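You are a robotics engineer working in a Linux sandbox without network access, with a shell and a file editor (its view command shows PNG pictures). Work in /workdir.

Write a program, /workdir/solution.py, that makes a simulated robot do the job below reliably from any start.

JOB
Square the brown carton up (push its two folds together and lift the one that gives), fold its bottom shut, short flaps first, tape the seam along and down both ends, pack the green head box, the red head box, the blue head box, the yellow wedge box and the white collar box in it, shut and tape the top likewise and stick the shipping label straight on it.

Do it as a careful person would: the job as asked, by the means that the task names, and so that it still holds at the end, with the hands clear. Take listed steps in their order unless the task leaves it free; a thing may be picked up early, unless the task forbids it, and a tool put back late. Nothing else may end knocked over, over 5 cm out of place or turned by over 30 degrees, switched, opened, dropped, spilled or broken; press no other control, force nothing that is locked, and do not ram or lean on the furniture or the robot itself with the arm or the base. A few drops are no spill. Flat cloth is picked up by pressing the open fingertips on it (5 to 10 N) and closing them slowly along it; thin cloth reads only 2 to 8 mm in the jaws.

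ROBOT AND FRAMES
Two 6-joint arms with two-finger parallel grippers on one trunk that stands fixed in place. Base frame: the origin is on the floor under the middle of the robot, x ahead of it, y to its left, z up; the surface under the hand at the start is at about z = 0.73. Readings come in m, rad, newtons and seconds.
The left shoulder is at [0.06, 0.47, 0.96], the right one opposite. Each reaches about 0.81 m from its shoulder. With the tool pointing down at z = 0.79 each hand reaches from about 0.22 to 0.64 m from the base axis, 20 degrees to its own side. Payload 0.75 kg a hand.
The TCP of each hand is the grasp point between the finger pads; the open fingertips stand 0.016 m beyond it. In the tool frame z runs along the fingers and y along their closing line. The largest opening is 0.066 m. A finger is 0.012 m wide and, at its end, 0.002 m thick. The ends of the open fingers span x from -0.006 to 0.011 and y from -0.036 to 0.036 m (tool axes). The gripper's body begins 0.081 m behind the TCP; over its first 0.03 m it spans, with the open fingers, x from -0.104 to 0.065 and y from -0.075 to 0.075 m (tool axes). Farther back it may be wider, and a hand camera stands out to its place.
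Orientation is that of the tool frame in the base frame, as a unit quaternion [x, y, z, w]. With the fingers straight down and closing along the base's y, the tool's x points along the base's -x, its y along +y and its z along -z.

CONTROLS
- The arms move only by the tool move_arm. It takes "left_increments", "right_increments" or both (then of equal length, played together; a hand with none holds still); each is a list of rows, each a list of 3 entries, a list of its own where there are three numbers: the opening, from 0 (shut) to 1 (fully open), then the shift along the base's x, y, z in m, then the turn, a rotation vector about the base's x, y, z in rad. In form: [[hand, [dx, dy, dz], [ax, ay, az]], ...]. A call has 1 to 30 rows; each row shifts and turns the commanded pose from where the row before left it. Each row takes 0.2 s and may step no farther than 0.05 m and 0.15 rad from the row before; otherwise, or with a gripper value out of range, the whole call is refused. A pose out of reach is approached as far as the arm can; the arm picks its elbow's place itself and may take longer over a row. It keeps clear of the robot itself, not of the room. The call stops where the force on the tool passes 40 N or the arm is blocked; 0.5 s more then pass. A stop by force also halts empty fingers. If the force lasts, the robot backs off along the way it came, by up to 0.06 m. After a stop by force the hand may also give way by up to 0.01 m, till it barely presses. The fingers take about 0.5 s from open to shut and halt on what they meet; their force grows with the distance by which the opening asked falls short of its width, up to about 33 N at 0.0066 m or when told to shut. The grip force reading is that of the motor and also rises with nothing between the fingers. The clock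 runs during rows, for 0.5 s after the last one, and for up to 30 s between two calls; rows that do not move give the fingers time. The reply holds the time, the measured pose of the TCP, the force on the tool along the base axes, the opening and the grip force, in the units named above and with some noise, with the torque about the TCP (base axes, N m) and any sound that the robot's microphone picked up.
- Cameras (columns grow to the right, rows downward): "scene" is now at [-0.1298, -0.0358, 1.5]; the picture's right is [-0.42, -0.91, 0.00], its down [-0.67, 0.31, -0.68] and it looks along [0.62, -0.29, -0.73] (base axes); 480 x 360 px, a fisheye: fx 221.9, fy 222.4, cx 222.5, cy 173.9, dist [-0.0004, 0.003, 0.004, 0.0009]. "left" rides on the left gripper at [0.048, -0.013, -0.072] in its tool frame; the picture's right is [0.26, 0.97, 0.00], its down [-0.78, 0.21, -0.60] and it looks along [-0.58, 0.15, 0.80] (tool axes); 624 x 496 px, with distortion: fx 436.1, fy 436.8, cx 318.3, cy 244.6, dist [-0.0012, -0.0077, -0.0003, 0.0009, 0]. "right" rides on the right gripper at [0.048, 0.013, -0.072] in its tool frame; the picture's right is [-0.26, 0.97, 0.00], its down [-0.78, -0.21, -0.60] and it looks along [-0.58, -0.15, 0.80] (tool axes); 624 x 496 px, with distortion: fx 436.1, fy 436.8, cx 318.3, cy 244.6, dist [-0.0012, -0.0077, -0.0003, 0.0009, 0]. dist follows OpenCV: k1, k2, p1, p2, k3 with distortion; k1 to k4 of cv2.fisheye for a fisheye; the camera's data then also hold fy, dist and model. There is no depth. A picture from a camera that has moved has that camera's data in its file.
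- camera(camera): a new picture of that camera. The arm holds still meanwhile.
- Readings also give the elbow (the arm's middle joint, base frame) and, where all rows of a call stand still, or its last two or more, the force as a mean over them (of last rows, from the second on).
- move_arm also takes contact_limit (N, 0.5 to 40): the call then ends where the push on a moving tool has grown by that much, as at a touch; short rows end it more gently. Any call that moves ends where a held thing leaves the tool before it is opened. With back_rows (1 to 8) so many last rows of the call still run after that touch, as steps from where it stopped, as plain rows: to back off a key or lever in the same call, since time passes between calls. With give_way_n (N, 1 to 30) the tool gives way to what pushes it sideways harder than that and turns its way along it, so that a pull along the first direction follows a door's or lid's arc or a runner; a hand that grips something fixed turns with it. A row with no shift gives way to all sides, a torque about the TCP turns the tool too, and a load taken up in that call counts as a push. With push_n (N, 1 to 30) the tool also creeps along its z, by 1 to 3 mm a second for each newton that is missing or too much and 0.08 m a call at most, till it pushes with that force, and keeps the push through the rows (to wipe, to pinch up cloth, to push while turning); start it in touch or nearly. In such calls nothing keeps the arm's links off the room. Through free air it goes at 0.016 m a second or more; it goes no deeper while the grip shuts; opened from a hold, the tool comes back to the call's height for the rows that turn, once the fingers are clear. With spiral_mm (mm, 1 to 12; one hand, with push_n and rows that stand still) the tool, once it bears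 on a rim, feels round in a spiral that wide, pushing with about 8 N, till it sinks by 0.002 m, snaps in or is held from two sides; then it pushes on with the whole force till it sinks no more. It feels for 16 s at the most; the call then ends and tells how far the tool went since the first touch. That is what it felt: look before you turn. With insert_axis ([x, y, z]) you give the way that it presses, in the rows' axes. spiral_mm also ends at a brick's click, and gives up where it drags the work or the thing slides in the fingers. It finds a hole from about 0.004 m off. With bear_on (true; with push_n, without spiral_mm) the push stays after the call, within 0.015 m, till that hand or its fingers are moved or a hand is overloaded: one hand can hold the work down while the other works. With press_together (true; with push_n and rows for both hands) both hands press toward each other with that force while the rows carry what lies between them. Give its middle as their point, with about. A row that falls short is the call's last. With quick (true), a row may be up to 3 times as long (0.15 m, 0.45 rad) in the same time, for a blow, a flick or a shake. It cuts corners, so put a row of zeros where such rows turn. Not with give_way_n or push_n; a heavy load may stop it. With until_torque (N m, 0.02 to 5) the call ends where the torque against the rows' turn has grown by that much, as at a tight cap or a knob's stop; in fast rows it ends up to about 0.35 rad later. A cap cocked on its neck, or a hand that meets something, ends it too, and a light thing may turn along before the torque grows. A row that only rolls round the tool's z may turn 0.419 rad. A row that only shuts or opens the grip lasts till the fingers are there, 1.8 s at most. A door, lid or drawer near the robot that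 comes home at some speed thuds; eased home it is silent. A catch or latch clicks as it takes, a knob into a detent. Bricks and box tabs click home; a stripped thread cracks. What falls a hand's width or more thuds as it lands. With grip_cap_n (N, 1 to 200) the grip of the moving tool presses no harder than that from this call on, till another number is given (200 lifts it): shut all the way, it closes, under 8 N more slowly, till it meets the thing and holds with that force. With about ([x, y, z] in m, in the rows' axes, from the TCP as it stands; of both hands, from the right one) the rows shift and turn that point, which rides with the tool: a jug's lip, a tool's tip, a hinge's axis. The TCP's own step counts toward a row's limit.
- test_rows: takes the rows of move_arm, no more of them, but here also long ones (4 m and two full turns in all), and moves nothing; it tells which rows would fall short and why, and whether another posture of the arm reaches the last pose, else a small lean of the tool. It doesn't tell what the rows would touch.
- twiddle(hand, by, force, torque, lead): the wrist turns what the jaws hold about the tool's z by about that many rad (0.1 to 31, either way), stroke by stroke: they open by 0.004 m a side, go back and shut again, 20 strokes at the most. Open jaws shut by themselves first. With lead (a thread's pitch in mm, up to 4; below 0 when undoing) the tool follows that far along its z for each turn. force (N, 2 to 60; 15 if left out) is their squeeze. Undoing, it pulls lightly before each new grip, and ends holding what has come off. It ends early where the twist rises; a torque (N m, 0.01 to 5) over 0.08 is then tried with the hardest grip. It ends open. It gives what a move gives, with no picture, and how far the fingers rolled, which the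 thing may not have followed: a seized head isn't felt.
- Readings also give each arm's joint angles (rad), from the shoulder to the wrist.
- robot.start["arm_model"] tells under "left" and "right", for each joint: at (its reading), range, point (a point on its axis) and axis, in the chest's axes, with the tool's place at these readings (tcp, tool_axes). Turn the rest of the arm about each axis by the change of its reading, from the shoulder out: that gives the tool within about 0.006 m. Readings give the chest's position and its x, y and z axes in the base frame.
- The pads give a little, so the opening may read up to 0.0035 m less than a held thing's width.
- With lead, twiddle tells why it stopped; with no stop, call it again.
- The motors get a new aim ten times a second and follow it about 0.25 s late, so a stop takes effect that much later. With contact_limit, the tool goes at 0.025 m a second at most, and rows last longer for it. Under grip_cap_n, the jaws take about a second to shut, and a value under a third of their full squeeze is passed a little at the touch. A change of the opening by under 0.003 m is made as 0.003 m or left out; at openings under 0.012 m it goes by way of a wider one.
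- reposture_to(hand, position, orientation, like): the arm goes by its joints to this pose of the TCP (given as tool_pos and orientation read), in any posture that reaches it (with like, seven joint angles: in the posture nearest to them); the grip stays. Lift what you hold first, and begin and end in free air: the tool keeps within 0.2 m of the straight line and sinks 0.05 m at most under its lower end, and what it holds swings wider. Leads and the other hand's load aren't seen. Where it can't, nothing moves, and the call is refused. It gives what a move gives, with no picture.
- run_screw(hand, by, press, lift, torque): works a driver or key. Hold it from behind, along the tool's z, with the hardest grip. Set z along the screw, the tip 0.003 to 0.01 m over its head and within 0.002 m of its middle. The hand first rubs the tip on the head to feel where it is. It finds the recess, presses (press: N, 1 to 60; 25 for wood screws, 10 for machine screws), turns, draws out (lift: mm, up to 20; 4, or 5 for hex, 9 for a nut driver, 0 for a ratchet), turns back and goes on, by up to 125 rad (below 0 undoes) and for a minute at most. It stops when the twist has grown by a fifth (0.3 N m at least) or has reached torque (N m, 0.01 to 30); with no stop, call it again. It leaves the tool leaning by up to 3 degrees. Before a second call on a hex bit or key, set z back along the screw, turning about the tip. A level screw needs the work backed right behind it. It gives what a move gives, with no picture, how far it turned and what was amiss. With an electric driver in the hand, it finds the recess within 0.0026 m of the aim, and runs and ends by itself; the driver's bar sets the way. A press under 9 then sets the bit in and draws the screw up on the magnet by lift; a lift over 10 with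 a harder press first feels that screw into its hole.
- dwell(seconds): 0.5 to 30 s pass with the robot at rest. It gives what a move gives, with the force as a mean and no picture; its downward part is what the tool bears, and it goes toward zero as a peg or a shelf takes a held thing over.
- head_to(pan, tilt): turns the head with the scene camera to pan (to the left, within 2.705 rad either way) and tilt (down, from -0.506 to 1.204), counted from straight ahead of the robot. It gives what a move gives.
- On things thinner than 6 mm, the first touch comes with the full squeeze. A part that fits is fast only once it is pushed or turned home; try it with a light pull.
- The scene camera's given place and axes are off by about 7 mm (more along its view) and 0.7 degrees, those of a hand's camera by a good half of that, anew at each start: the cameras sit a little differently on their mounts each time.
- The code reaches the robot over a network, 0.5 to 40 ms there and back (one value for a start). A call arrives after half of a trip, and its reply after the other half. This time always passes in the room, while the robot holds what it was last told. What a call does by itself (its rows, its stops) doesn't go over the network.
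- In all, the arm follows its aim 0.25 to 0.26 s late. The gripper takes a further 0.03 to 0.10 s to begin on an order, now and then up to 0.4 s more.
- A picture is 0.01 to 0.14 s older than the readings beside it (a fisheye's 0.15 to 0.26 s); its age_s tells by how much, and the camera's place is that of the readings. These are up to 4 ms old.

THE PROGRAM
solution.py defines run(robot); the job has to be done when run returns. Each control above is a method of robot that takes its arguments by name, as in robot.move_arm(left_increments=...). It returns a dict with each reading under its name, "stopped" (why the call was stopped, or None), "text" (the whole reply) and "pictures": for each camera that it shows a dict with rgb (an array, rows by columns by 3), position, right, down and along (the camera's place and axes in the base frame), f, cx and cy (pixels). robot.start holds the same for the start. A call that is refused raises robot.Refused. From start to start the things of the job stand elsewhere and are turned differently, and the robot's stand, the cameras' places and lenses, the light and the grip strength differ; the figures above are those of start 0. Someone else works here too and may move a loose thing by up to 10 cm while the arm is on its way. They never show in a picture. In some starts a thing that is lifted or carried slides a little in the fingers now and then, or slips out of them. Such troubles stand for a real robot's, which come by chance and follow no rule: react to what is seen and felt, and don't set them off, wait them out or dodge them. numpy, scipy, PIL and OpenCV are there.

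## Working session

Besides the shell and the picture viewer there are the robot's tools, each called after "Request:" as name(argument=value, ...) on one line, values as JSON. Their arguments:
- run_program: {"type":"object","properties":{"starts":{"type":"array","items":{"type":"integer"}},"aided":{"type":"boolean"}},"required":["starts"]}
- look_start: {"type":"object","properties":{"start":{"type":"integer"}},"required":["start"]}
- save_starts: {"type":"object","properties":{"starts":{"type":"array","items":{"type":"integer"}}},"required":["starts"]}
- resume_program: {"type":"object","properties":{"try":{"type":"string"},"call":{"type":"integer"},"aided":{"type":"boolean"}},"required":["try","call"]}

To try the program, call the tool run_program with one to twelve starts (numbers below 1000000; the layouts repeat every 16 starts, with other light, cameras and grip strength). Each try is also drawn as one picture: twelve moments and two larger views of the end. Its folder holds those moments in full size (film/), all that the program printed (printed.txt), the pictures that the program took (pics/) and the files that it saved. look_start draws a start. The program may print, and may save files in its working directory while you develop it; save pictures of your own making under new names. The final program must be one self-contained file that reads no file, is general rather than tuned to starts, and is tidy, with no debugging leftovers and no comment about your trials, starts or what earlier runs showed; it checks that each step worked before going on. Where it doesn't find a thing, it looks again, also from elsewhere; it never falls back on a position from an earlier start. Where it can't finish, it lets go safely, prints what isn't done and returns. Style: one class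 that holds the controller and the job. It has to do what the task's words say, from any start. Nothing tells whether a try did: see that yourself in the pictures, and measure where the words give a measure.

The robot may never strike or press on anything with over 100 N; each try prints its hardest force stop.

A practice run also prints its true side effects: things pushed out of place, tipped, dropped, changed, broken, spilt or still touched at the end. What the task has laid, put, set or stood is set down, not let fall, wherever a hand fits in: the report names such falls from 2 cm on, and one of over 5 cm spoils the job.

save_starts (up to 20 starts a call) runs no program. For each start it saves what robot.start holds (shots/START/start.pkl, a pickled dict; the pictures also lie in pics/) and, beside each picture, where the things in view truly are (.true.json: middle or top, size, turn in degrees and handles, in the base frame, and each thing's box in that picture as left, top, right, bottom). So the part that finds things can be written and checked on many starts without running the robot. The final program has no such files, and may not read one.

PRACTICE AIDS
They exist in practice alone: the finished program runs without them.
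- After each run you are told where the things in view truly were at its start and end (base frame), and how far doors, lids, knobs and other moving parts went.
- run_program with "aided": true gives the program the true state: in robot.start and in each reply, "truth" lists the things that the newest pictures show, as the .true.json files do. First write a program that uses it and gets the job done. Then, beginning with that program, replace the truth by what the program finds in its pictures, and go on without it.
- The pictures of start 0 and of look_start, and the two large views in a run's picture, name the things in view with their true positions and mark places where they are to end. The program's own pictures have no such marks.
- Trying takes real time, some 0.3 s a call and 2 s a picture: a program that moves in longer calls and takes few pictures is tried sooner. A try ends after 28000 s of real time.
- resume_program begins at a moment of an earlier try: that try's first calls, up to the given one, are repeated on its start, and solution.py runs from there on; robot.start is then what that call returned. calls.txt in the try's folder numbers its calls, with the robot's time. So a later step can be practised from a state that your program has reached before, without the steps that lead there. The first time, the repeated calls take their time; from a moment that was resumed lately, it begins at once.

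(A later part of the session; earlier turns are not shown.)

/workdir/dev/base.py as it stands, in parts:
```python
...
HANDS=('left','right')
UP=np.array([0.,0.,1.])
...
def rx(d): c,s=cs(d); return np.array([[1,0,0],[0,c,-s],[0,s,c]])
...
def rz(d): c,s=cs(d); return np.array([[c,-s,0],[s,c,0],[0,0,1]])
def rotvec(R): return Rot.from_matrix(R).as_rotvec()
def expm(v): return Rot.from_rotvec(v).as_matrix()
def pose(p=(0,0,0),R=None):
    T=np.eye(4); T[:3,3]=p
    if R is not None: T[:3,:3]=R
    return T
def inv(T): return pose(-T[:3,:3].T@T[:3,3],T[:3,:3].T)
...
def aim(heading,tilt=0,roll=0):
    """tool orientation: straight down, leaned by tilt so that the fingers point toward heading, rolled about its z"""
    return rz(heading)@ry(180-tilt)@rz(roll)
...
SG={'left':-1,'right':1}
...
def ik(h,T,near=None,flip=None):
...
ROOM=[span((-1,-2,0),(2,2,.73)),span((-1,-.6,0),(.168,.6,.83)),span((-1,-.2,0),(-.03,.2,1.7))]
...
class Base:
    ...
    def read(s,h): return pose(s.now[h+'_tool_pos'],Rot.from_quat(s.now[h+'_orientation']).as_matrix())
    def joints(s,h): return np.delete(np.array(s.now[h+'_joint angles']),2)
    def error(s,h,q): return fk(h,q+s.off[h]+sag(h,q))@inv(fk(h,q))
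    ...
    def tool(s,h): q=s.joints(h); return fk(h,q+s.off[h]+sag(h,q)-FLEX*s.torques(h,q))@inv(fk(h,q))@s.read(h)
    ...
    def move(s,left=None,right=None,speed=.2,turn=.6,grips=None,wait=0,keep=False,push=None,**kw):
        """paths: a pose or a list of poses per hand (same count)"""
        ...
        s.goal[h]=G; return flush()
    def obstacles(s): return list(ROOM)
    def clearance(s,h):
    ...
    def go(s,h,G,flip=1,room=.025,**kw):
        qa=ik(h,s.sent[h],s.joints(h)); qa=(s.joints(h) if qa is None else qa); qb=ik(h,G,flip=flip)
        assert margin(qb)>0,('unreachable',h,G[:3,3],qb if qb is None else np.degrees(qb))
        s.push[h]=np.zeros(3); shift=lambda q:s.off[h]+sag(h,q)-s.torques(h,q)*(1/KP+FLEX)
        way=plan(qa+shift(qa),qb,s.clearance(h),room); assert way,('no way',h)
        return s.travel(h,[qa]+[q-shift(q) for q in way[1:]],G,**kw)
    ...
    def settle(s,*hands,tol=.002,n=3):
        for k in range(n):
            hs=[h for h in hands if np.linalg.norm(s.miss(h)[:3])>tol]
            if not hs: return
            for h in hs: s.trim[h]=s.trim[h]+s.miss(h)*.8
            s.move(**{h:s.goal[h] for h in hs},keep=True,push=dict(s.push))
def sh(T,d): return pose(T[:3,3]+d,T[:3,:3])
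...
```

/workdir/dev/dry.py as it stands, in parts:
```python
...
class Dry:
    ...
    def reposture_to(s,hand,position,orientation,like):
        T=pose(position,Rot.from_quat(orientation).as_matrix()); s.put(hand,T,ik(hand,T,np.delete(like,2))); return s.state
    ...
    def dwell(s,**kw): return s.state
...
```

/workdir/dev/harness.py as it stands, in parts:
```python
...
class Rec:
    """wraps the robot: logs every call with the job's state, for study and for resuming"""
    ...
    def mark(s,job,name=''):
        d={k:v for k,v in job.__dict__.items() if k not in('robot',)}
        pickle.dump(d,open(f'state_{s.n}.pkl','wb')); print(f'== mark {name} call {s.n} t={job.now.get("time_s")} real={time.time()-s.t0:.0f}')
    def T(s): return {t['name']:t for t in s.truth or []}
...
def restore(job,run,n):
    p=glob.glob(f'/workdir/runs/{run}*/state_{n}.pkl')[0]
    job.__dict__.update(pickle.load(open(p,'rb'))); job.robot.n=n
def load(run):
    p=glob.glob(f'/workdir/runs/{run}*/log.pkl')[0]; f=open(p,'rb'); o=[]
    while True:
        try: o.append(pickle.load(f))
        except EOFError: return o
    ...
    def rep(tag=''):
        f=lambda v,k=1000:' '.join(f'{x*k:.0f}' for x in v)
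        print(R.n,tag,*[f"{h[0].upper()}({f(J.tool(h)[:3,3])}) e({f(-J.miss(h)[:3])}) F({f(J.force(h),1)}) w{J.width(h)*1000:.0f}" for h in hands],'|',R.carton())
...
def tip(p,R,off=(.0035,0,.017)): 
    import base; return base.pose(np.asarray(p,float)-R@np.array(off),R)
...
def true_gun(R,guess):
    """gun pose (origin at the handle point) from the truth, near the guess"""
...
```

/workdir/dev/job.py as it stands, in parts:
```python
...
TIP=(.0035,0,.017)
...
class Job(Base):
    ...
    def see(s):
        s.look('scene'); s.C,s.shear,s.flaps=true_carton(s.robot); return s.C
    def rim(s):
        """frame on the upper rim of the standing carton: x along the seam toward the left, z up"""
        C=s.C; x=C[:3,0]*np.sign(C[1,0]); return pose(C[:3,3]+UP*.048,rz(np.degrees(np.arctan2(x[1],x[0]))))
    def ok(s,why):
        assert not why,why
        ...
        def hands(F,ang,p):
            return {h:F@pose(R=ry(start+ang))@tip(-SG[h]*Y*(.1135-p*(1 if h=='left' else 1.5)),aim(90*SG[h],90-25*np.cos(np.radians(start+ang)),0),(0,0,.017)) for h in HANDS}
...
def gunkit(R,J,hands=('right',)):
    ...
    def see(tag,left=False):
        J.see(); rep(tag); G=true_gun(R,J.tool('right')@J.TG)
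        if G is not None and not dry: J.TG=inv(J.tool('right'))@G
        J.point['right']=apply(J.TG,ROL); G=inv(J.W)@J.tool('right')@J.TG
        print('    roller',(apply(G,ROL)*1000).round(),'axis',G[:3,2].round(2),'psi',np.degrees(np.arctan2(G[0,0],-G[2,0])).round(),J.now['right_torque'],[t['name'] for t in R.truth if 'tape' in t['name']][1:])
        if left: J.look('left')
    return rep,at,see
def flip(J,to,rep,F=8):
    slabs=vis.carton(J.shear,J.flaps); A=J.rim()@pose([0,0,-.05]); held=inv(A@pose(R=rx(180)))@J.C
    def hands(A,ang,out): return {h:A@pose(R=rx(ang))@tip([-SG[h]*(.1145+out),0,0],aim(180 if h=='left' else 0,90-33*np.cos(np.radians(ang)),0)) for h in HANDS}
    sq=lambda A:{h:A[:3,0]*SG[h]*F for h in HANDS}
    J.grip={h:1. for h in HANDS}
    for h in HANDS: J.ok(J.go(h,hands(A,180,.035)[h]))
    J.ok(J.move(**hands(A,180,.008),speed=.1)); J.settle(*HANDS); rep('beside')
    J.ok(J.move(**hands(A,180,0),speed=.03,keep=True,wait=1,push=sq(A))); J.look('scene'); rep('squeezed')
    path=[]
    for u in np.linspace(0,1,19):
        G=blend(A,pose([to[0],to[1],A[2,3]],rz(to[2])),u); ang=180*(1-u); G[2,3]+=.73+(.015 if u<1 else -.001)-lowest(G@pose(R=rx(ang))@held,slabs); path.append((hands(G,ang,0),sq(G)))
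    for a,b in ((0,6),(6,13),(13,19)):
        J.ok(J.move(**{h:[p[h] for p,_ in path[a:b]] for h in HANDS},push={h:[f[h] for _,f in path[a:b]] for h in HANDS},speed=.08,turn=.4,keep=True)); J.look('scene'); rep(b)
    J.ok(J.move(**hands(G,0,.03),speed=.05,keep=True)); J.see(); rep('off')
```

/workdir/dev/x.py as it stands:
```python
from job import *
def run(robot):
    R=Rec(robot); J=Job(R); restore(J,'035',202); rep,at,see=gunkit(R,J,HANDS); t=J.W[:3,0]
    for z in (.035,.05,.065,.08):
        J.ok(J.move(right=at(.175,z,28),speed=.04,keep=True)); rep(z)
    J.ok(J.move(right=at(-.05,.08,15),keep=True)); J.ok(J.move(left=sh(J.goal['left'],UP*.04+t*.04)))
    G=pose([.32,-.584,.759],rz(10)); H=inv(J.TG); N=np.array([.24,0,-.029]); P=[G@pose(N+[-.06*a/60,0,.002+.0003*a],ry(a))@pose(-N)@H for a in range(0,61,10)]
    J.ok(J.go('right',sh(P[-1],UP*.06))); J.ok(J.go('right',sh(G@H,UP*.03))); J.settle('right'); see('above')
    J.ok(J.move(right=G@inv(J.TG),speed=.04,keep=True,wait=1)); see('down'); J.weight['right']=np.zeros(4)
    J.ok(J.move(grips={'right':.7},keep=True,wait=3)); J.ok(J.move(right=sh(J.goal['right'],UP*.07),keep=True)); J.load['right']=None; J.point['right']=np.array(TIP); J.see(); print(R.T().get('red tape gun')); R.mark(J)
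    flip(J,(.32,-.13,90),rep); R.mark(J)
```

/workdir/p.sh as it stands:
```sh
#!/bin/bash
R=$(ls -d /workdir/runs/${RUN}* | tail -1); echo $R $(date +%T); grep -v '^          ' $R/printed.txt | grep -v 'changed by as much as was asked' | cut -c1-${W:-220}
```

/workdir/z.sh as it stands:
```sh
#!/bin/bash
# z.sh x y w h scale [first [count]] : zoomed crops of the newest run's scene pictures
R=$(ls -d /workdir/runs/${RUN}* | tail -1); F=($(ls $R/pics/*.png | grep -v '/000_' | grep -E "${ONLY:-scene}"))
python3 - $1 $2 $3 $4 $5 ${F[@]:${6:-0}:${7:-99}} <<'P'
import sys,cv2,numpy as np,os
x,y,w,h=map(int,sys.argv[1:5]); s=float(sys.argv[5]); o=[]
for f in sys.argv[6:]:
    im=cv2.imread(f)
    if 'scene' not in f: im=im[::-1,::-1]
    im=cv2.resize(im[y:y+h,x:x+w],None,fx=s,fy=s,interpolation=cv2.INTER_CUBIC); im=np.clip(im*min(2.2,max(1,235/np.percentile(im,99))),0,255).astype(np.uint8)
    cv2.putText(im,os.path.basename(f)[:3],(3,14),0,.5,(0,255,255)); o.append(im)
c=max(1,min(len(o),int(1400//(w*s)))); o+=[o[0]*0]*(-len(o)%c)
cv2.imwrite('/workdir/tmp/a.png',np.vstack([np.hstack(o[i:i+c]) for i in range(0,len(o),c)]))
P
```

View /workdir/tmp/a.png

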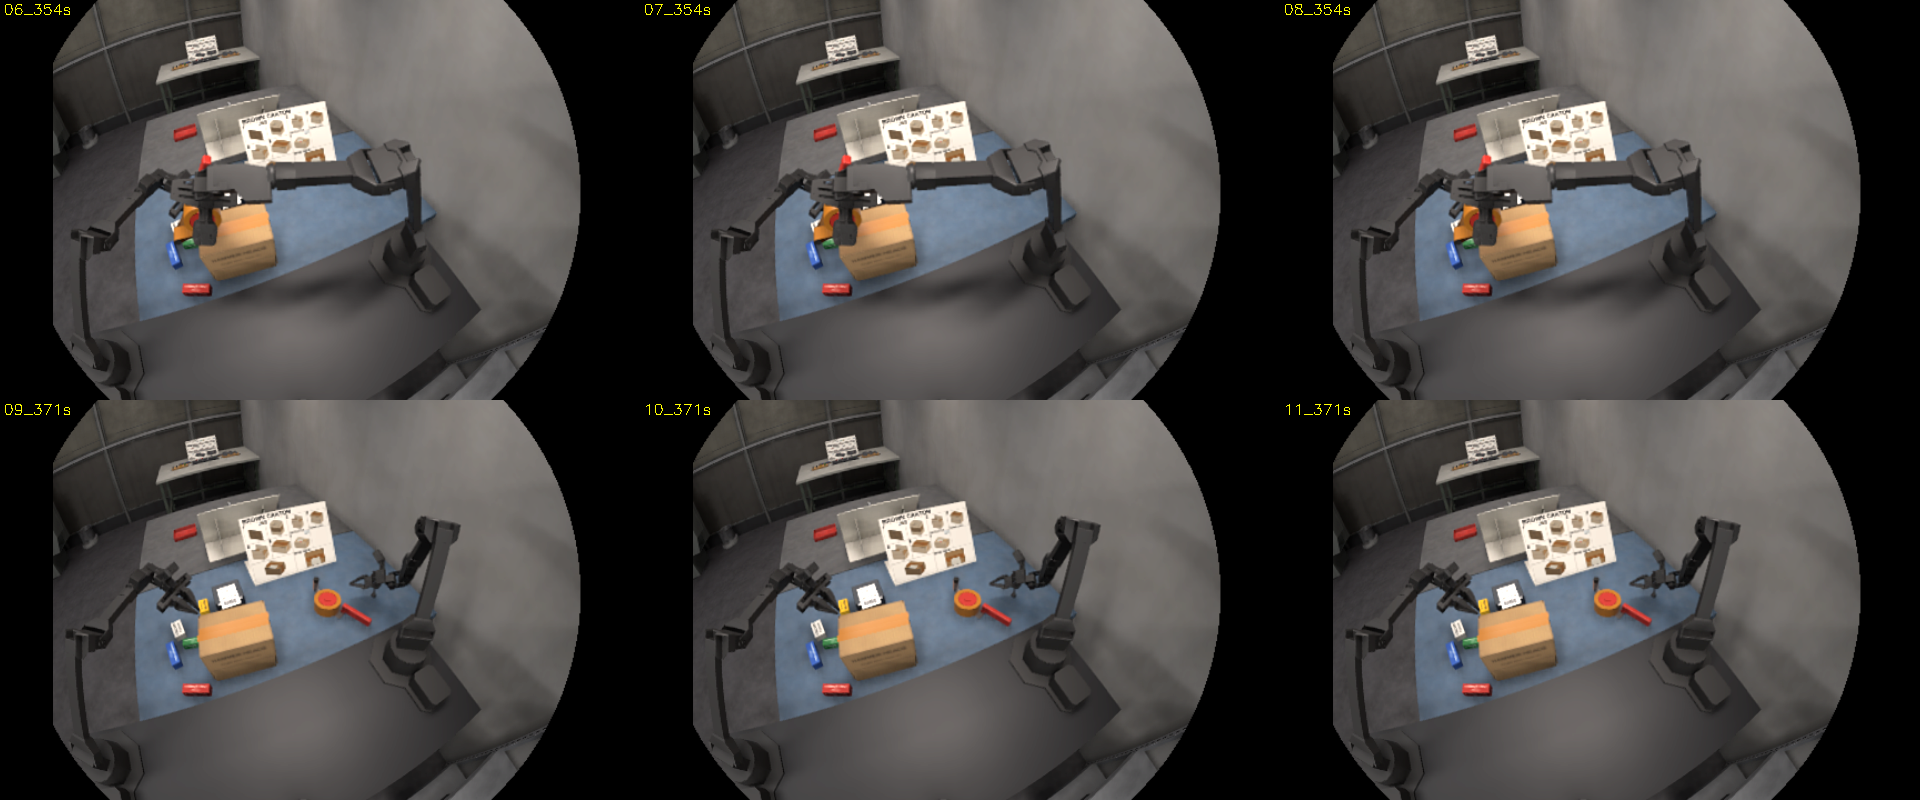

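```bash
cd /workdir && python3 - <<'E'
import sys,pickle; sys.path.insert(0,'dev')
from job import *
class RR: pass
for run in ('031','033','035','039'):
    st=pickle.load(open('runs/035_start0/state_202.pkl','rb'))
    J=Job.__new__(Job); J.__dict__.update(st); TG=inv(pose([.052,0,-.005],aim(0,30,0))) if run=='031' else st['TG']
    for k,n,kw,r in load(run):
        if n!='move_arm' or (run=='031' and k<150) : continue
        J.now=r; J.push['right']=np.zeros(3); R=RR(); R.T=lambda:{t['name']:t for t in r['truth']}
        G=true_gun(R,J.tool('right')@TG)
        if G is None or r['right_width']>.03: continue
        TG=inv(J.tool('right'))@G; H=inv(TG)
        print(run,k,'TCP in gun',(H[:3,3]*1000).round(),'tool z',H[:3,2].round(2),'tilt',np.degrees(np.arctan2(H[0,2],-H[2,2])).round(),'w',r['right_width'],'gun u',G[:3,0].round(2))
E
cat runs/015_start0/x.py | head -30
```

```text
031 153 TCP in gun [50. -2. -5.] tool z [ 0.5  -0.   -0.87] tilt 30.0 w 0.0217 gun u [ 0.98  0.17 -0.  ]
031 155 TCP in gun [50. -2. -5.] tool z [ 0.5  -0.   -0.87] tilt 30.0 w 0.0217 gun u [ 0.98  0.17 -0.  ]
031 156 TCP in gun [50. -2. -5.] tool z [ 0.5  -0.   -0.87] tilt 30.0 w 0.0217 gun u [ 0.98  0.17 -0.  ]
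031 157 TCP in gun [50. -2. -5.] tool z [ 0.5  -0.01 -0.87] tilt 30.0 w 0.0217 gun u [ 0.98  0.17 -0.  ]
031 159 TCP in gun [48. -1. -6.] tool z [ 0.59  0.06 -0.81] tilt 36.0 w 0.0217 gun u [ 0.98  0.19 -0.11]
031 160 TCP in gun [50. -1. -7.] tool z [ 0.61  0.05 -0.79] tilt 38.0 w 0.0217 gun u [ 0.37  0.09 -0.92]
031 162 TCP in gun [50.  1. -3.] tool z [ 0.63 -0.07 -0.77] tilt 39.0 w 0.0217 gun u [ 0.17  0.22 -0.96]
031 163 TCP in gun [50.  0. -3.] tool z [ 0.63 -0.08 -0.78] tilt 39.0 w 0.0217 gun u [ 0.17  0.22 -0.96]
033 166 TCP in gun [50.  1. 24.] tool z [ 0.82  0.02 -0.57] tilt 55.0 w 0.0217 gun u [ 0.04  0.41 -0.91]
033 167 TCP in gun [49.  2. 24.] tool z [ 0.83 -0.02 -0.56] tilt 56.0 w 0.0217 gun u [ 0.05  0.42 -0.91]
033 170 TCP in gun [49.  1. 24.] tool z [ 0.82  0.01 -0.57] tilt 56.0 w 0.0217 gun u [ 0.04  0.42 -0.91]
033 171 TCP in gun [50.  2. 24.] tool z [ 0.81 -0.09 -0.57] tilt 55.0 w 0.0226 gun u [ 0.01  0.37 -0.93]
033 173 TCP in gun [51.  3. 23.] tool z [ 0.82 -0.14 -0.56] tilt 56.0 w 0.0232 gun u [ 0.03  0.39 -0.92]
033 175 TCP in gun [51.  3. 24.] tool z [ 0.81 -0.13 -0.57] tilt 55.0 w 0.0232 gun u [ 0.01  0.41 -0.91]
033 178 TCP in gun [49.  2. 24.] tool z [ 0.83 -0.03 -0.56] tilt 56.0 w 0.0217 gun u [ 0.03  0.28 -0.96]
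033 179 TCP in gun [49.  1. 24.] tool z [ 0.83 -0.   -0.56] tilt 56.0 w 0.0217 gun u [ 0.03  0.28 -0.96]
033 180 TCP in gun [49.  0. 25.] tool z [ 0.82  0.01 -0.57] tilt 55.0 w 0.0217 gun u [ 0.03  0.29 -0.96]
033 183 TCP in gun [50.  1. 24.] tool z [ 0.83  0.01 -0.56] tilt 56.0 w 0.0217 gun u [ 0.01  0.05 -1.  ]
033 184 TCP in gun [50.  1. 25.] tool z [ 0.82  0.01 -0.57] tilt 56.0 w 0.0217 gun u [ 0.01  0.04 -1.  ]
035 192 TCP in gun [50.  1. 24.] tool z [ 0.83  0.01 -0.56] tilt 56.0 w 0.0217 gun u [ 0.03  0.18 -0.98]
035 193 TCP in gun [50.  2. 24.] tool z [ 0.83  0.01 -0.56] tilt 56.0 w 0.0217 gun u [ 0.03  0.18 -0.98]
035 194 TCP in gun [50.  2. 25.] tool z [ 0.83  0.   -0.56] tilt 56.0 w 0.0217 gun u [ 0.03  0.18 -0.98]
035 195 TCP in gun [50.  2. 25.] tool z [ 0.83 -0.01 -0.56] tilt 56.0 w 0.0217 gun u [ 0.03  0.18 -0.98]
035 198 TCP in gun [49.  1. 24.] tool z [ 0.82  0.02 -0.57] tilt 55.0 w 0.0217 gun u [ 0.04  0.41 -0.91]
035 200 TCP in gun [49.  2. 25.] tool z [ 0.82 -0.   -0.57] tilt 55.0 w 0.0217 gun u [ 0.05  0.41 -0.91]
035 201 TCP in gun [50.  1. 24.] tool z [ 0.82  0.01 -0.58] tilt 55.0 w 0.0217 gun u [ 0.05  0.46 -0.89]
035 203 TCP in gun [49.  3. 25.] tool z [ 0.83 -0.01 -0.56] tilt 56.0 w 0.0217 gun u [ 0.06  0.47 -0.88]
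035 205 TCP in gun [50.  1. 24.] tool z [ 0.81  0.01 -0.59] tilt 54.0 w 0.0217 gun u [ 0.04  0.51 -0.86]
035 207 TCP in gun [50.  2. 24.] tool z [ 0.8  -0.   -0.59] tilt 54.0 w 0.0217 gun u [ 0.08  0.62 -0.78]
039 203 TCP in gun [50.  1. 25.] tool z [ 0.81  0.02 -0.58] tilt 54.0 w 0.0217 gun u [ 0.05  0.47 -0.88]
039 204 TCP in gun [50.  2. 24.] tool z [ 0.81  0.01 -0.58] tilt 54.0 w 0.0217 gun u [ 0.05  0.46 -0.89]
039 205 TCP in gun [50.  2. 25.] tool z [ 0.82 -0.   -0.57] tilt 55.0 w 0.0217 gun u [ 0.06  0.47 -0.88]
039 206 TCP in gun [50.  2. 25.] tool z [ 0.82  0.   -0.57] tilt 55.0 w 0.0217 gun u [ 0.07  0.47 -0.88]
039 207 TCP in gun [50.  0. 25.] tool z [ 0.81  0.03 -0.58] tilt 55.0 w 0.0217 gun u [ 0.03  0.26 -0.96]
039 208 TCP in gun [50.  1. 25.] tool z [ 0.82  0.   -0.58] tilt 55.0 w 0.0217 gun u [ 0.03  0.26 -0.97]
039 209 TCP in gun [49. -2. 21.] tool z [ 0.81  0.01 -0.58] tilt 55.0 w 0.0217 gun u [ 0.5   0.1  -0.86]
039 210 TCP in gun [ 71. -57.  88.] tool z [ 0.84  0.31 -0.45] tilt 62.0 w 0.0 gun u [ 0.91  0.41 -0.  ]
from base import *
from harness import *
def run(robot):
    R=Rec(robot); J=Base(R); restore(J,'012',6); rep=reporter(R,J,('right',))
    def tq(): print('    tq',J.now['right_torque'],'q',np.degrees(J.joints('right')).round(0),'grip',J.now['right_grip_force'], 'rot miss',np.degrees(J.miss('right')[3:]).round(1))
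    J.move(right=sh(J.goal['right'],UP*.2),speed=.1,wait=1); rep('lifted'); tq()
    TG=pose([-.045,0,0],np.diag([1,-1,-1.]))  # gun frame in tool frame
    TG[2,3]=-.006
    ROL=np.array([.231,-.0326,0])
    def gun(p,head,phi): # roller at p, travel toward head, surface below at gun angle phi
        t=rz(head)[:,0]; n=-UP; f=np.radians(phi)
        u=n*np.cos(f)+t*np.sin(f); v=n*np.sin(f)-t*np.cos(f); Rg=np.column_stack([u,v,np.cross(u,v)])
        return pose(np.asarray(p)-Rg@ROL,Rg)@inv(TG)
    P=np.array([.42,-.27,.742+.012]); t=rz(120)[:,0]
    assert not J.swing('right',gun(P+UP*.06,120,0),flip=-1); rep('swung'); tq(); J.settle('right'); rep('settled'); tq()
    J.move(left=eye('left',P+t*.04,.27,aim(-100,35)))
    J.look('left'); others(R); R.mark(J)
    J.move(right=gun(P+UP*.015,120,0),speed=.08,keep=True); J.settle('right'); rep('near'); tq()
    J.move(right=gun(P-UP*.012,120,0),speed=.02,keep=True,contact_limit=4); rep('touch'); tq(); J.look('left'); others(R)
    T0=J.tool('right')
    for k in range(1,7):
        J.move(right=sh(T0,t*.02*k-UP*.012),speed=.04); rep('drag'); tq(); others(R)
        if k%3==0: J.look('left')
    J.look('scene'); R.mark(J)/workdir/dev/harness.py:94: RuntimeWarning: invalid value encountered in arccos
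  return np.r_[(p-Hd)/.0005,(c-C)/.0005,(np.degrees(np.arccos(M[2,2]))-t['tilt'])/.5,(2*e-np.diff(t['foot_top_z']))/.002,x[3:]/.3]
```

```bash
cd /workdir && python3 - <<'E'
import sys; sys.path.insert(0,'dev')
from harness import *
for run,lo,hi in (('031',157,170),('032',0,166),('033',0,166)):
  for k,n,kw,r in load(run):
    g=[t for t in r.get('truth',[]) if 'gun' in t['name']]
    if lo<k<=hi: print(run,k,n,[(h[0],len(v)) for h,v in kw.items() if 'incr' in h],r.get('time_s'),r.get('right_tool_pos'),r.get('right_orientation'),[(t['centre'],t['tilt'],t['handles']) for t in g],[l for l in r['text'].split('\n') if 'heard' in l])
E
tail -12 runs/031_start0/calls.txt | cut -c1-150; echo; sed -n 158,168p runs/033_start0/calls.txt | cut -c1-150
```

```text
031 158 camera [] None None None [([0.409, -0.551, 0.759], 0, [[0.32, -0.584, 0.759]])] []
031 159 move_arm [('r', 2)] 310.1 [0.3735, -0.5782, 0.7813] [-0.037, 0.964, 0.032, 0.261] [([0.411, -0.548, 0.78], 8, [[0.323, -0.582, 0.792]])] []
031 160 move_arm [('r', 26)] 316.1 [0.4257, -0.5645, 0.9838] [-0.055, 0.965, -0.01, -0.257] [([0.443, -0.544, 0.948], 68, [[0.412, -0.569, 1.034]])] []
031 161 camera [] None None None [([0.443, -0.544, 0.948], 68, [[0.412, -0.569, 1.034]])] []
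031 162 move_arm [('r', 24)] 321.4 [0.3385, -0.2631, 1.0162] [0.855, -0.146, 0.488, -0.098] [([0.339, -0.266, 0.973], 97, [[0.326, -0.27, 1.067]])] []
031 163 move_arm [('r', 1)] 322.2 [0.3355, -0.2636, 1.0148] [0.854, -0.143, 0.491, -0.096] [([0.336, -0.267, 0.971], 97, [[0.323, -0.271, 1.065]])] []
031 164 camera [] None None None [([0.336, -0.267, 0.971], 97, [[0.323, -0.271, 1.065]])] []
032 165 move_arm [('r', 2)] 323.6 [0.3336, -0.2735, 0.9993] [0.868, -0.172, 0.428, -0.184] [([0.368, -0.275, 0.963], 107, [[0.338, -0.293, 1.051]])] []
032 166 move_arm [('r', 1)] 324.3 [0.3333, -0.2756, 0.9989] [0.868, -0.179, 0.422, -0.19] [([0.368, -0.277, 0.962], 106, [[0.338, -0.296, 1.05]])] []
033 165 camera [] None None None [([0.373, -0.273, 0.985], 115, [[0.333, -0.273, 1.071]])] []
033 166 move_arm [('r', 4)] 324.2 [0.3032, -0.2705, 0.997] [0.922, -0.171, 0.283, -0.2] [([0.327, -0.271, 0.951], 90, [[0.325, -0.294, 1.043]])] []
153 304.9 s move_arm
154 304.9 s camera
155 305.9 s move_arm
156 306.6 s move_arm
157 308.9 s move_arm
158 308.9 s camera
159 310.1 s move_arm
160 316.1 s move_arm
161 316.1 s camera
162 321.4 s move_arm
163 322.2 s move_arm
164 322.2 s camera

158 308.9 s camera
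159 310.1 s move_arm
160 316.1 s move_arm
161 316.1 s camera
162 321.4 s move_arm
163 322.2 s move_arm
164 322.1 s camera
165 322.5 s camera
166 324.2 s move_arm
167 324.9 s move_arm
168 324.9 s camera
```

```bash
cd /workdir && python3 - <<'E'
import sys,pickle; sys.path.insert(0,'dev')
from job import *
st=pickle.load(open('runs/035_start0/state_202.pkl','rb')); J=Job.__new__(Job); J.__dict__.update(st); J.now=load('039')[-1][3]
for h in HANDS: J.push[h]=np.zeros(3); J.sent[h]=J.read(h); J.goal[h]=J.tool(h); J.trim[h]=np.zeros(6); J.weight[h]=np.zeros(4); J.load[h]=None; J.point[h]=np.array(TIP)
pickle.dump(J.__dict__,open('runs/039_start0/state_210.pkl','wb'))
E
cat >> dev/job.py <<'E'
def outer(J,h,side,a,r=.047,x=.03):
    g=-SG[h]; f=np.radians(a); p=np.array([g*x,side*(.077+r*np.sin(f)-.006*np.cos(f)),r*np.cos(f)+.003*np.sin(f)])
    return J.W@tip(p,aim(180 if g>0 else 0,22,0))
def splay(J,rep,top=100):
    S={'left':1,'right':-1}; J.W=J.rim(); J.grip={h:0 for h in HANDS}
    def F(h,a,r=.047): f=np.radians(a); return J.W[:3,:3]@[0,S[h]*np.cos(f),-np.sin(f)]*(.05+.23*f)/r
    for h in HANDS: J.ok(J.go(h,sh(outer(J,h,S[h],-25),UP*.06)))
    J.ok(J.move(**{h:outer(J,h,S[h],-20) for h in HANDS},speed=.1)); J.settle(*HANDS); J.see(); rep('in')
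    for a in (15,35,55,75,top):
        J.ok(J.move(**{h:outer(J,h,S[h],a) for h in HANDS},speed=.05,keep=True,push={h:F(h,a) for h in HANDS})); J.settle(*HANDS,tol=.005,n=2); J.see(); rep(a)
    J.robot.dwell(seconds=12)
    J.ok(J.move(**{h:[outer(J,h,S[h],75),outer(J,h,S[h],45),sh(outer(J,h,S[h],20),UP*.05)] for h in HANDS},speed=.06,keep=True)); J.see(); rep('free')
E
cat > dev/x.py <<'E'
from job import *
def run(robot):
    R=Rec(robot); J=Job(R); restore(J,'039',210); rep,at,see=gunkit(R,J,HANDS)
    J.ok(J.move(right=sh(J.goal['right'],UP*.08))); J.see()
    flip(J,(.345,-.115,112),rep); R.mark(J)
    if 'Dry' in str(robot): J.C=pose([.345,-.115,.782],rz(112)); J.see=lambda:0
    splay(J,rep); R.mark(J)
E
python3 dev/dry.py
```

```text
Traceback (most recent call last):
  File "/workdir/dev/dry.py", line 37, in <module>
    with contextlib.redirect_stdout(b): x.run(Dry(run,int(n)))
                                        ~~~~~^^^^^^^^^^^^^^^^^
  File "/workdir/dev/x.py", line 7, in run
    splay(J,rep); R.mark(J)
                  ~~~~~~^^^
  File "/workdir/dev/harness.py", line 20, in mark
    pickle.dump(d,open(f'state_{s.n}.pkl','wb')); print(f'== mark {name} call {s.n} t={job.now.get("time_s")} real={time.time()-s.t0:.0f}')
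    ~~~~~~~~~~~^^^^^^^^^^^^^^^^^^^^^^^^^^^^^^^^^
AttributeError: Can't get local object 'run.<locals>.<lambda>'
```

Request:
resume_program(try="runs/039_start0", call=210, aided=true)

```text
start 0: the program ran to its end; ended at 390 s after 12 calls; force stops 0; side effects: order carton right is still touched; order carton left is still touched; picture: runs/040_start0/film.png
truly, at the start (base frame, m): brown carton middle [0.355, -0.14, 0.732], turned -90.0 degrees; green head box middle [0.464, 0.138, 0.745], turned -101.0 degrees; brown carton inside top [0.313, -0.14, 0.808], turned -90.0 degrees; red head box middle [0.269, 0.167, 0.746], turned -108.0 degrees; blue head box middle [0.437, 0.229, 0.747], turned -171.0 degrees; yellow wedge box middle [0.625, 0.069, 0.745], turned 177.0 degrees; white collar box middle [0.55, 0.196, 0.744], turned 10.0 degrees; shipping label middle [0.585, -0.045, 0.805], turned -90.0 degrees; brown carton left wall middle [0.355, -0.105, 0.738], turned to 2.0 degrees (shut 90.0, open 0.0); brown carton left bottom flap middle [0.273, -0.105, 0.738], turned to 0.0 degrees (shut 90.0, open 0.0); brown carton front bottom flap middle [0.269, -0.14, 0.732], turned to 0.0 degrees (shut 90.0, open 0.0); brown carton left top flap middle [0.437, -0.105, 0.738], turned to 0.0 degrees (shut 90.0, open 0.0); brown carton back bottom flap middle [0.269, -0.29, 0.741], turned to 0.0 degrees (shut 90.0, open 0.0); brown carton back wall middle [0.355, -0.29, 0.741], turned to 178.0 degrees (shut 90.0, open 0.0); brown carton front top flap middle [0.441, -0.14, 0.732], turned to 0.0 degrees (shut 90.0, open 0.0); brown carton back top flap middle [0.441, -0.29, 0.741], turned to 0.0 degrees (shut 90.0, open 0.0)
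truly, at the end (base frame, m): brown carton middle [0.288, -0.004, 0.866], turned -90.0 degrees; green head box middle [0.464, 0.138, 0.745], turned -101.0 degrees; brown carton inside top [0.365, 0.0, 0.907], turned -90.0 degrees; red head box middle [0.269, 0.167, 0.746], turned -108.0 degrees; blue head box middle [0.437, 0.229, 0.747], turned -171.0 degrees; yellow wedge box middle [0.625, 0.069, 0.745], turned 177.0 degrees; white collar box middle [0.55, 0.196, 0.744], turned 10.0 degrees; shipping label middle [0.585, -0.045, 0.805], turned -90.0 degrees; brown carton left wall middle [0.365, 0.103, 0.853], turned to 87.5 degrees (shut 90.0, open 0.0); brown carton right wall middle [0.365, -0.119, 0.878], turned to 87.5 degrees (shut 90.0, open 0.0); brown carton left bottom flap middle [0.364, 0.07, 0.899], turned to 94.3 degrees (shut 90.0, open 0.0); brown carton right top flap middle [0.363, -0.128, 0.797], turned to -0.0 degrees (shut 90.0, open 0.0); brown carton back bottom flap middle [0.404, -0.006, 0.913], turned to 90.3 degrees (shut 90.0, open 0.0); brown carton front bottom flap middle [0.327, 0.001, 0.914], turned to 90.4 degrees (shut 90.0, open 0.0); brown carton back wall middle [0.442, -0.011, 0.865], turned to 92.5 degrees (shut 90.0, open 0.0); brown carton back top flap middle [0.44, -0.021, 0.78], turned to 0.5 degrees (shut 90.0, open 0.0)
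truly, parts that move: brown carton left wall turns from 90 (shut) to 0 (open) degrees: 2 at the start, 2 to 87.5 on the way, 87.5 at the end; brown carton left bottom flap turns from 90 (shut) to 0 (open) degrees: 0 at the start, 0 to 94.5 on the way, 94.3 at the end; brown carton front bottom flap turns from 90 (shut) to 0 (open) degrees: 0 at the start, 0 to 90.4 on the way, 90.4 at the end; brown carton left top flap turns from 90 (shut) to 0 (open) degrees: 0 at the start, 0 to 0 on the way, 0 at the end; brown carton back bottom flap turns from 90 (shut) to 0 (open) degrees: 0 at the start, 0 to 90.4 on the way, 90.3 at the end; brown carton back wall turns from 90 (shut) to 0 (open) degrees: 178 at the start, 92.5 to 178 on the way, 92.5 at the end; brown carton front top flap turns from 90 (shut) to 0 (open) degrees: 0 at the start, 0 to 0.9 on the way, 0.9 at the end; brown carton back top flap turns from 90 (shut) to 0 (open) degrees: 0 at the start, 0 to 0.5 on the way, 0.5 at the end
219 beside L(368 116 857) e(3 3 -1) F(1 4 0) w66 R(357 -155 866) e(18 8 7) F(2 -3 -2) w66 | C(356 -16 854) x(2 100 -0) z(0 -0 -100) sh87.5 fb90 bb90 lb94
221 squeezed L(374 121 849) e(10 16 -9) F(-0 22 2) w66 R(368 -159 862) e(29 -4 4) F(1 -21 -3) w64 | C(360 -11 856) x(2 100 -2) z(-0 -2 -100) sh87.5 fb90 bb90 lb94
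   [222] right hand SHORT: row 2 (row 2: joint 4 at its end ; short by 0.005 m and 0.087 rad)
FAILED AssertionError('right hand out of reach, approached as far as the arm can') ['run:5', 'flip:84', 'ok:19']
                                                                                                                                                                                                                                                                                                                                                                                                                                                                                                                                                                                                                                                                                                                                                                                                                                                                                                                                                                                                                                                                                                                                                                                                                                                                                                                                                                                                                                                                                                                                                            .
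```

```bash
cd /workdir && W=260 ./p.sh; ./z.sh 80 110 220 170 1.55
```

```text
/workdir/runs/040_start0 11:58:06
219 beside L(368 116 857) e(3 3 -1) F(1 4 0) w66 R(357 -155 866) e(18 8 7) F(2 -3 -2) w66 | C(356 -16 854) x(2 100 -0) z(0 -0 -100) sh87.5 fb90 bb90 lb94
221 squeezed L(374 121 849) e(10 16 -9) F(-0 22 2) w66 R(368 -159 862) e(29 -4 4) F(1 -21 -3) w64 | C(360 -11 856) x(2 100 -2) z(-0 -2 -100) sh87.5 fb90 bb90 lb94
   [222] right hand SHORT: row 2 (row 2: joint 4 at its end ; short by 0.005 m and 0.087 rad)
FAILED AssertionError('right hand out of reach, approached as far as the arm can') ['run:5', 'flip:84', 'ok:19']
```

View /workdir/tmp/a.png

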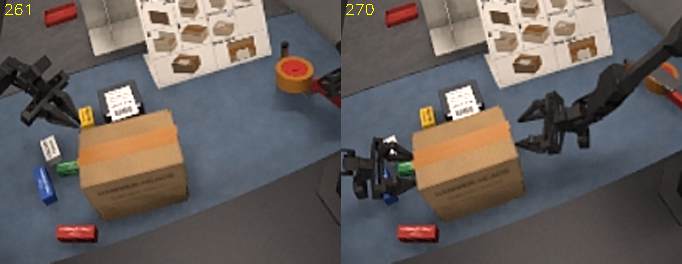

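```bash
cd /workdir && python3 - <<'E'
import sys; sys.path.insert(0,'dev')
from job import *
st=pickle.load(open('runs/039_start0/state_210.pkl','rb')); S=st['sent']
for k,n,kw,r in load('040'):
    if n=='camera': continue
    o=''
    for h in HANDS:
        for g,d,a in kw.get(h+'_increments',[]): S[h]=pose(S[h][:3,3]+d,expm(a)@S[h][:3,:3])
        if n=='reposture_to' and kw['hand']==h: S[h]=pose(kw['position'],Rot.from_quat(kw['orientation']).as_matrix())
    h='right'; q=np.delete(r['right_joint angles'],2); T=pose(r['right_tool_pos'],Rot.from_quat(r['right_orientation']).as_matrix()); qs=ik(h,S[h],q)
    print(k,n,[(h[0],len(v)) for h,v in kw.items() if 'incr' in h],r.get('time_s'),np.degrees(q).round(),np.degrees(qs).round(),((T[:3,3]-S[h][:3,3])*1000).round(),np.degrees(rotvec(T[:3,:3]@S[h][:3,:3].T)).round(1))
E
```

```text
211 move_arm [('r', 2)] 372.9 [ -42.   -3.  152.  103.   41. -138.] [-36.   6. 137.  82.  64. -98.] [-42. -67. -40.] [-31.7  -5.  -14.3]
213 move_arm [('l', 30)] 379.8 [ -42.   -3.  152.  103.   41. -138.] [-36.   6. 137.  82.  64. -98.] [-41. -68. -39.] [-32.   -5.2 -14.2]
214 move_arm [('l', 1)] 380.5 [ -42.   -3.  152.  103.   41. -138.] [-36.   6. 137.  82.  64. -98.] [-41. -68. -39.] [-32.   -5.2 -14.2]
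215 move_arm [('r', 18)] 384.7 [ 10.  26. 124.  56.  70.  35.] [ 23.  17. 135. 100.  48.  38.] [-39. -77. -29.] [-2.2  0.3 36.8]
216 move_arm [('l', 2), ('r', 2)] 385.6 [ 15.  27. 123.  59.  69.  37.] [ 28.  18. 132. 103.  45.  39.] [-40. -76. -29.] [-1.9  0.6 36.8]
217 move_arm [('l', 1), ('r', 1)] 386.3 [ 20.  27. 121.  68.  64.  43.] [ 35.  18. 127. 115.  36.  41.] [-43. -77. -39.] [-2.1  1.8 37.5]
218 move_arm [('l', 1), ('r', 1)] 387.1 [ 25.  25. 119.  76.  58.  50.] [ 42.  18. 121. 127.  25.  41.] [-42. -79. -43.] [-2.7  2.2 37. ]
219 move_arm [('l', 1), ('r', 1)] 387.8 [ 25.  21. 121.  84.  51.  51.] [ 47.  17. 120. 152.  19.  26.] [-30. -83. -40.] [-3.3  1.6 35.9]
220 move_arm [('l', 4), ('r', 4)] 389.1 [ 39.  14. 137. 156.  30.  14.] [ 65.  23. 112. 254.  38. -45.] [ -15. -108.  -51.] [-7.   3.5 31.9]
222 move_arm [('l', 13), ('r', 13)] 390.4 [ 44.  11. 138. 177.  28.   3.] [ 68.  30. 111. 250.  67. -84.] [-24. -78. -53.] [30.4 41.4 19.9]
```

```bash
cd /workdir && python3 - <<'E'
s=open('dev/base.py').read()
s=s.replace("    def obstacles(s): return list(ROOM)","""    def anchor(s,h,T=None):
        T=s.sent[h] if T is None else T; q=ik(h,T,s.joints(h))
        s.now=s.robot.reposture_to(hand=h,position=T[:3,3].tolist(),orientation=Rot.from_matrix(T[:3,:3]).as_quat().tolist(),like=np.insert(q,2,0).tolist()); s.sent[h]=T; s.goal[h]=s.error(h,q)@T; s.trim[h]=np.zeros(6)
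    def obstacles(s): return list(ROOM)""")
open('dev/base.py','w').write(s)
E
cat > dev/x.py <<'E'
from job import *
def run(robot):
    R=Rec(robot); J=Job(R); restore(J,'039',210); rep,at,see=gunkit(R,J,HANDS)
    J.anchor('right',sh(J.sent['right'],UP*.08)); rep(J.now['time_s']); J.anchor('right'); rep(J.now['time_s']); J.see()
    flip(J,(.345,-.115,112),rep); R.mark(J)
    splay(J,rep); R.mark(J)
E
```

```text
(no output)
```

Request:
resume_program(try="runs/039_start0", call=210, aided=true)

```text
start 0: the program ran to its end; ended at 403 s after 20 calls; force stops 0; side effects: order carton back top is still touched; picture: runs/041_start0/film.png
truly, at the start (base frame, m): brown carton middle [0.355, -0.14, 0.732], turned -90.0 degrees; green head box middle [0.464, 0.138, 0.745], turned -101.0 degrees; brown carton inside top [0.313, -0.14, 0.808], turned -90.0 degrees; red head box middle [0.269, 0.167, 0.746], turned -108.0 degrees; blue head box middle [0.437, 0.229, 0.747], turned -171.0 degrees; yellow wedge box middle [0.625, 0.069, 0.745], turned 177.0 degrees; white collar box middle [0.55, 0.196, 0.744], turned 10.0 degrees; shipping label middle [0.585, -0.045, 0.805], turned -90.0 degrees; brown carton left wall middle [0.355, -0.105, 0.738], turned to 2.0 degrees (shut 90.0, open 0.0); brown carton left bottom flap middle [0.273, -0.105, 0.738], turned to 0.0 degrees (shut 90.0, open 0.0); brown carton front bottom flap middle [0.269, -0.14, 0.732], turned to 0.0 degrees (shut 90.0, open 0.0); brown carton left top flap middle [0.437, -0.105, 0.738], turned to 0.0 degrees (shut 90.0, open 0.0); brown carton back bottom flap middle [0.269, -0.29, 0.741], turned to 0.0 degrees (shut 90.0, open 0.0); brown carton back wall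 middle [0.355, -0.29, 0.741], turned to 178.0 degrees (shut 90.0, open 0.0); brown carton front top flap middle [0.441, -0.14, 0.732], turned to 0.0 degrees (shut 90.0, open 0.0); brown carton back top flap middle [0.441, -0.29, 0.741], turned to 0.0 degrees (shut 90.0, open 0.0)
truly, at the end (base frame, m): brown carton middle [0.259, -0.15, 0.769], turned -72.0 degrees; green head box middle [0.464, 0.138, 0.745], turned -101.0 degrees; brown carton inside top [0.227, -0.188, 0.841], turned -72.0 degrees; red head box middle [0.269, 0.167, 0.746], turned -108.0 degrees; blue head box middle [0.437, 0.229, 0.747], turned -171.0 degrees; yellow wedge box middle [0.625, 0.069, 0.745], turned 177.0 degrees; white collar box middle [0.55, 0.196, 0.744], turned 10.0 degrees; shipping label middle [0.585, -0.045, 0.805], turned -90.0 degrees; brown carton right top flap middle [0.379, -0.253, 0.801], turned to -1.5 degrees (shut 90.0, open 0.0); brown carton left top flap middle [0.313, -0.052, 0.878], turned to -0.2 degrees (shut 90.0, open 0.0); brown carton back top flap middle [0.349, -0.173, 0.889], turned to 38.1 degrees (shut 90.0, open 0.0); brown carton left wall middle [0.235, -0.078, 0.878], turned to 87.4 degrees (shut 90.0, open 0.0); brown carton right wall middle [0.301, -0.278, 0.802], turned to 87.4 degrees (shut 90.0, open 0.0); brown carton back wall middle [0.277, -0.205, 0.911], turned to 92.6 degrees (shut 90.0, open 0.0); brown carton left bottom flap middle [0.206, -0.125, 0.863], turned to 92.7 degrees (shut 90.0, open 0.0); red tape gun middle [0.402, -0.381, 0.759], turned -25.0 degrees
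truly, parts that move: brown carton left wall turns from 90 (shut) to 0 (open) degrees: 2 at the start, 2 to 87.5 on the way, 87.4 at the end; brown carton left bottom flap turns from 90 (shut) to 0 (open) degrees: 0 at the start, 0 to 94.5 on the way, 92.7 at the end; brown carton front bottom flap turns from 90 (shut) to 0 (open) degrees: 0 at the start, 0 to 90.4 on the way, 90.4 at the end; brown carton left top flap turns from 90 (shut) to 0 (open) degrees: 0 at the start, -0.2 to 0 on the way, -0.2 at the end; brown carton back bottom flap turns from 90 (shut) to 0 (open) degrees: 0 at the start, 0 to 90.4 on the way, 90.3 at the end; brown carton back wall turns from 90 (shut) to 0 (open) degrees: 178 at the start, 92.5 to 178 on the way, 92.6 at the end; brown carton front top flap turns from 90 (shut) to 0 (open) degrees: 0 at the start, 0 to 2.8 on the way, 2.8 at the end; brown carton back top flap turns from 90 (shut) to 0 (open) degrees: 0 at the start, 0 to 38.1 on the way, 38.1 at the end
-2) w66 | C(352 -25 854) x(10 100 0) z(-0 0 -100) sh87.5 fb90 bb90 lb94
222 squeezed L(365 108 856) e(0 3 -3) F(-2 14 -0) w66 R(342 -157 858) e(3 -2 0) F(-3 -14 0) w66 | C(355 -24 854) x(5 100 0) z(0 0 -100) sh87.5 fb90 bb90 lb94
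224 6 L(358 90 886) e(16 9 2) F(1 16 5) w65 R(352 -176 894) e(-0 6 9) F(-4 -13 8) w65 | C(361 -44 854) x(-2 100 0) z(0 0 -100) sh87.5 fb90 bb90 lb94
226 13 L(324 46 861) e(-1 3 -11) F(-4 12 -1) w66 R(386 -209 866) e(3 1 -7) F(3 -10 -4) w66 | C(361 -80 884) x(-29 96 -4) z(33 6 -94) sh87.5 fb90 bb90 lb94
228 19 L(312 -2 890) e(14 -5 27) F(-4 17 18) w65 R(393 -207 889) e(0 25 26) F(6 1 18) w65 | C(261 -145 810) x(-31 95 0) z(95 31 -5) sh87.4 fb90 bb90 bt32 lb93
230 off L(285 30 855) e(-1 -0 -8) F(2 -2 -2) w66 R(410 -255 878) e(6 5 14) F(1 -1 11) w65 | C(268 -178 840) x(-30 89 34) z(95 31 -0) sh87.4 bt38 lb93
== mark  call 230 t=403.2 real=64
FAILED AssertionError(('unreachable', 'left', array([ 0.2086, -0.1626,  1.0063]), None)) ['run:6', 'splay:92', 'go:218']
                                                                                                                                                                                                                                                                                                                                                                                                                                                                                                                                                                                                                                                                                                                                                                                                                                                                                                                                                                                                                                                                                                                                                                                                                                                                                                                                                                                                                                                                                                                                                            .
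```

```bash
cd /workdir && W=260 ./p.sh; ./z.sh 80 110 220 170 1.55
```

```text
/workdir/runs/041_start0 12:01:04
211 373.7 L(428 72 948) e(0 0 0) F(3 -2 -0) w10 R(400 -503 911) e(-7 1 -15) F(-0 1 -8) w22 | C(352 -25 854) x(10 100 0) z(-0 0 -100) sh87.5 fb90 bb90 lb94
212 374.4 L(428 72 948) e(0 0 1) F(2 -2 -1) w10 R(400 -503 912) e(-7 1 -14) F(-0 -0 -7) w22 | C(352 -25 854) x(10 100 0) z(-0 0 -100) sh87.5 fb90 bb90 lb94
220 beside L(367 114 858) e(2 1 -0) F(-1 0 1) w66 R(339 -162 856) e(0 0 -2) F(-0 -1 -2) w66 | C(352 -25 854) x(10 100 0) z(-0 0 -100) sh87.5 fb90 bb90 lb94
222 squeezed L(365 108 856) e(0 3 -3) F(-2 14 -0) w66 R(342 -157 858) e(3 -2 0) F(-3 -14 0) w66 | C(355 -24 854) x(5 100 0) z(0 0 -100) sh87.5 fb90 bb90 lb94
224 6 L(358 90 886) e(16 9 2) F(1 16 5) w65 R(352 -176 894) e(-0 6 9) F(-4 -13 8) w65 | C(361 -44 854) x(-2 100 0) z(0 0 -100) sh87.5 fb90 bb90 lb94
226 13 L(324 46 861) e(-1 3 -11) F(-4 12 -1) w66 R(386 -209 866) e(3 1 -7) F(3 -10 -4) w66 | C(361 -80 884) x(-29 96 -4) z(33 6 -94) sh87.5 fb90 bb90 lb94
228 19 L(312 -2 890) e(14 -5 27) F(-4 17 18) w65 R(393 -207 889) e(0 25 26) F(6 1 18) w65 | C(261 -145 810) x(-31 95 0) z(95 31 -5) sh87.4 fb90 bb90 bt32 lb93
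230 off L(285 30 855) e(-1 -0 -8) F(2 -2 -2) w66 R(410 -255 878) e(6 5 14) F(1 -1 11) w65 | C(268 -178 840) x(-30 89 34) z(95 31 -0) sh87.4 bt38 lb93
== mark  call 230 t=403.2 real=64
FAILED AssertionError(('unreachable', 'left', array([ 0.2086, -0.1626,  1.0063]), None)) ['run:6', 'splay:92', 'go:218']
```

View /workdir/tmp/a.png

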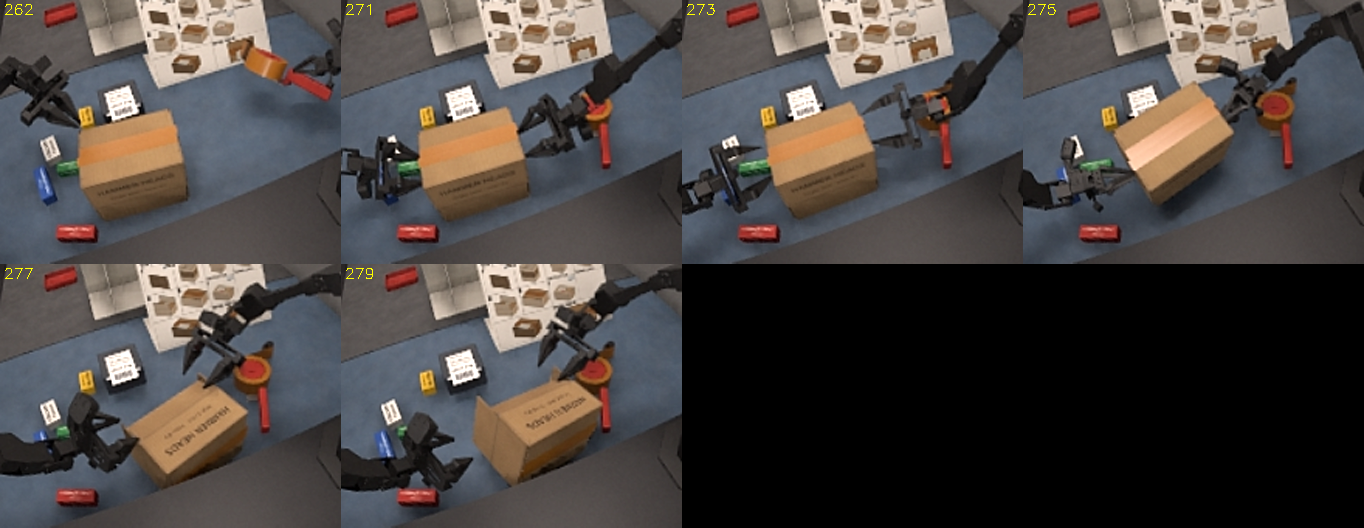

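```bash
cd /workdir && python3 - <<'E'
s=open('dev/job.py').read()
s=s.replace("""    def hands(A,ang,out): return {h:A@pose(R=rx(ang))@tip([-SG[h]*(.1145+out),0,0],aim(180 if h=='left' else 0,90-33*np.cos(np.radians(ang)),0)) for h in HANDS}""",
"""    def hands(A,ang,out): return {'left':A@pose(R=rx(ang))@tip([.1145+out,0,0],aim(180,90-33*np.cos(np.radians(ang)),0)),'right':A@tip([-.1145-out,0,0],aim(0,57,0))}""")
s=s.replace("J.grip={h:1. for h in HANDS}\n    for h in HANDS: J.ok(J.go(h,hands","J.grip={'left':1.,'right':0.}\n    for h in HANDS: J.ok(J.go(h,hands").replace("def flip(J,to,rep,F=8)","def flip(J,to,rep,F=10)")
open('dev/job.py','w').write(s)
E
cat > dev/x.py <<'E'
from job import *
def run(robot):
    R=Rec(robot); J=Job(R); restore(J,'039',210); rep,at,see=gunkit(R,J,HANDS)
    J.now=R.dwell(seconds=.5); rep(); J.anchor('right',sh(J.read('right'),-UP*.012)); J.ok(J.move(grips={'right':.7},wait=3)); J.ok(J.move(right=sh(J.goal['right'],UP*.1))); J.see(); print(R.T().get('red tape gun')); R.mark(J)
    flip(J,(.345,-.115,112),rep); R.mark(J)
    splay(J,rep); R.mark(J)
E
```

```text
(no output)
```

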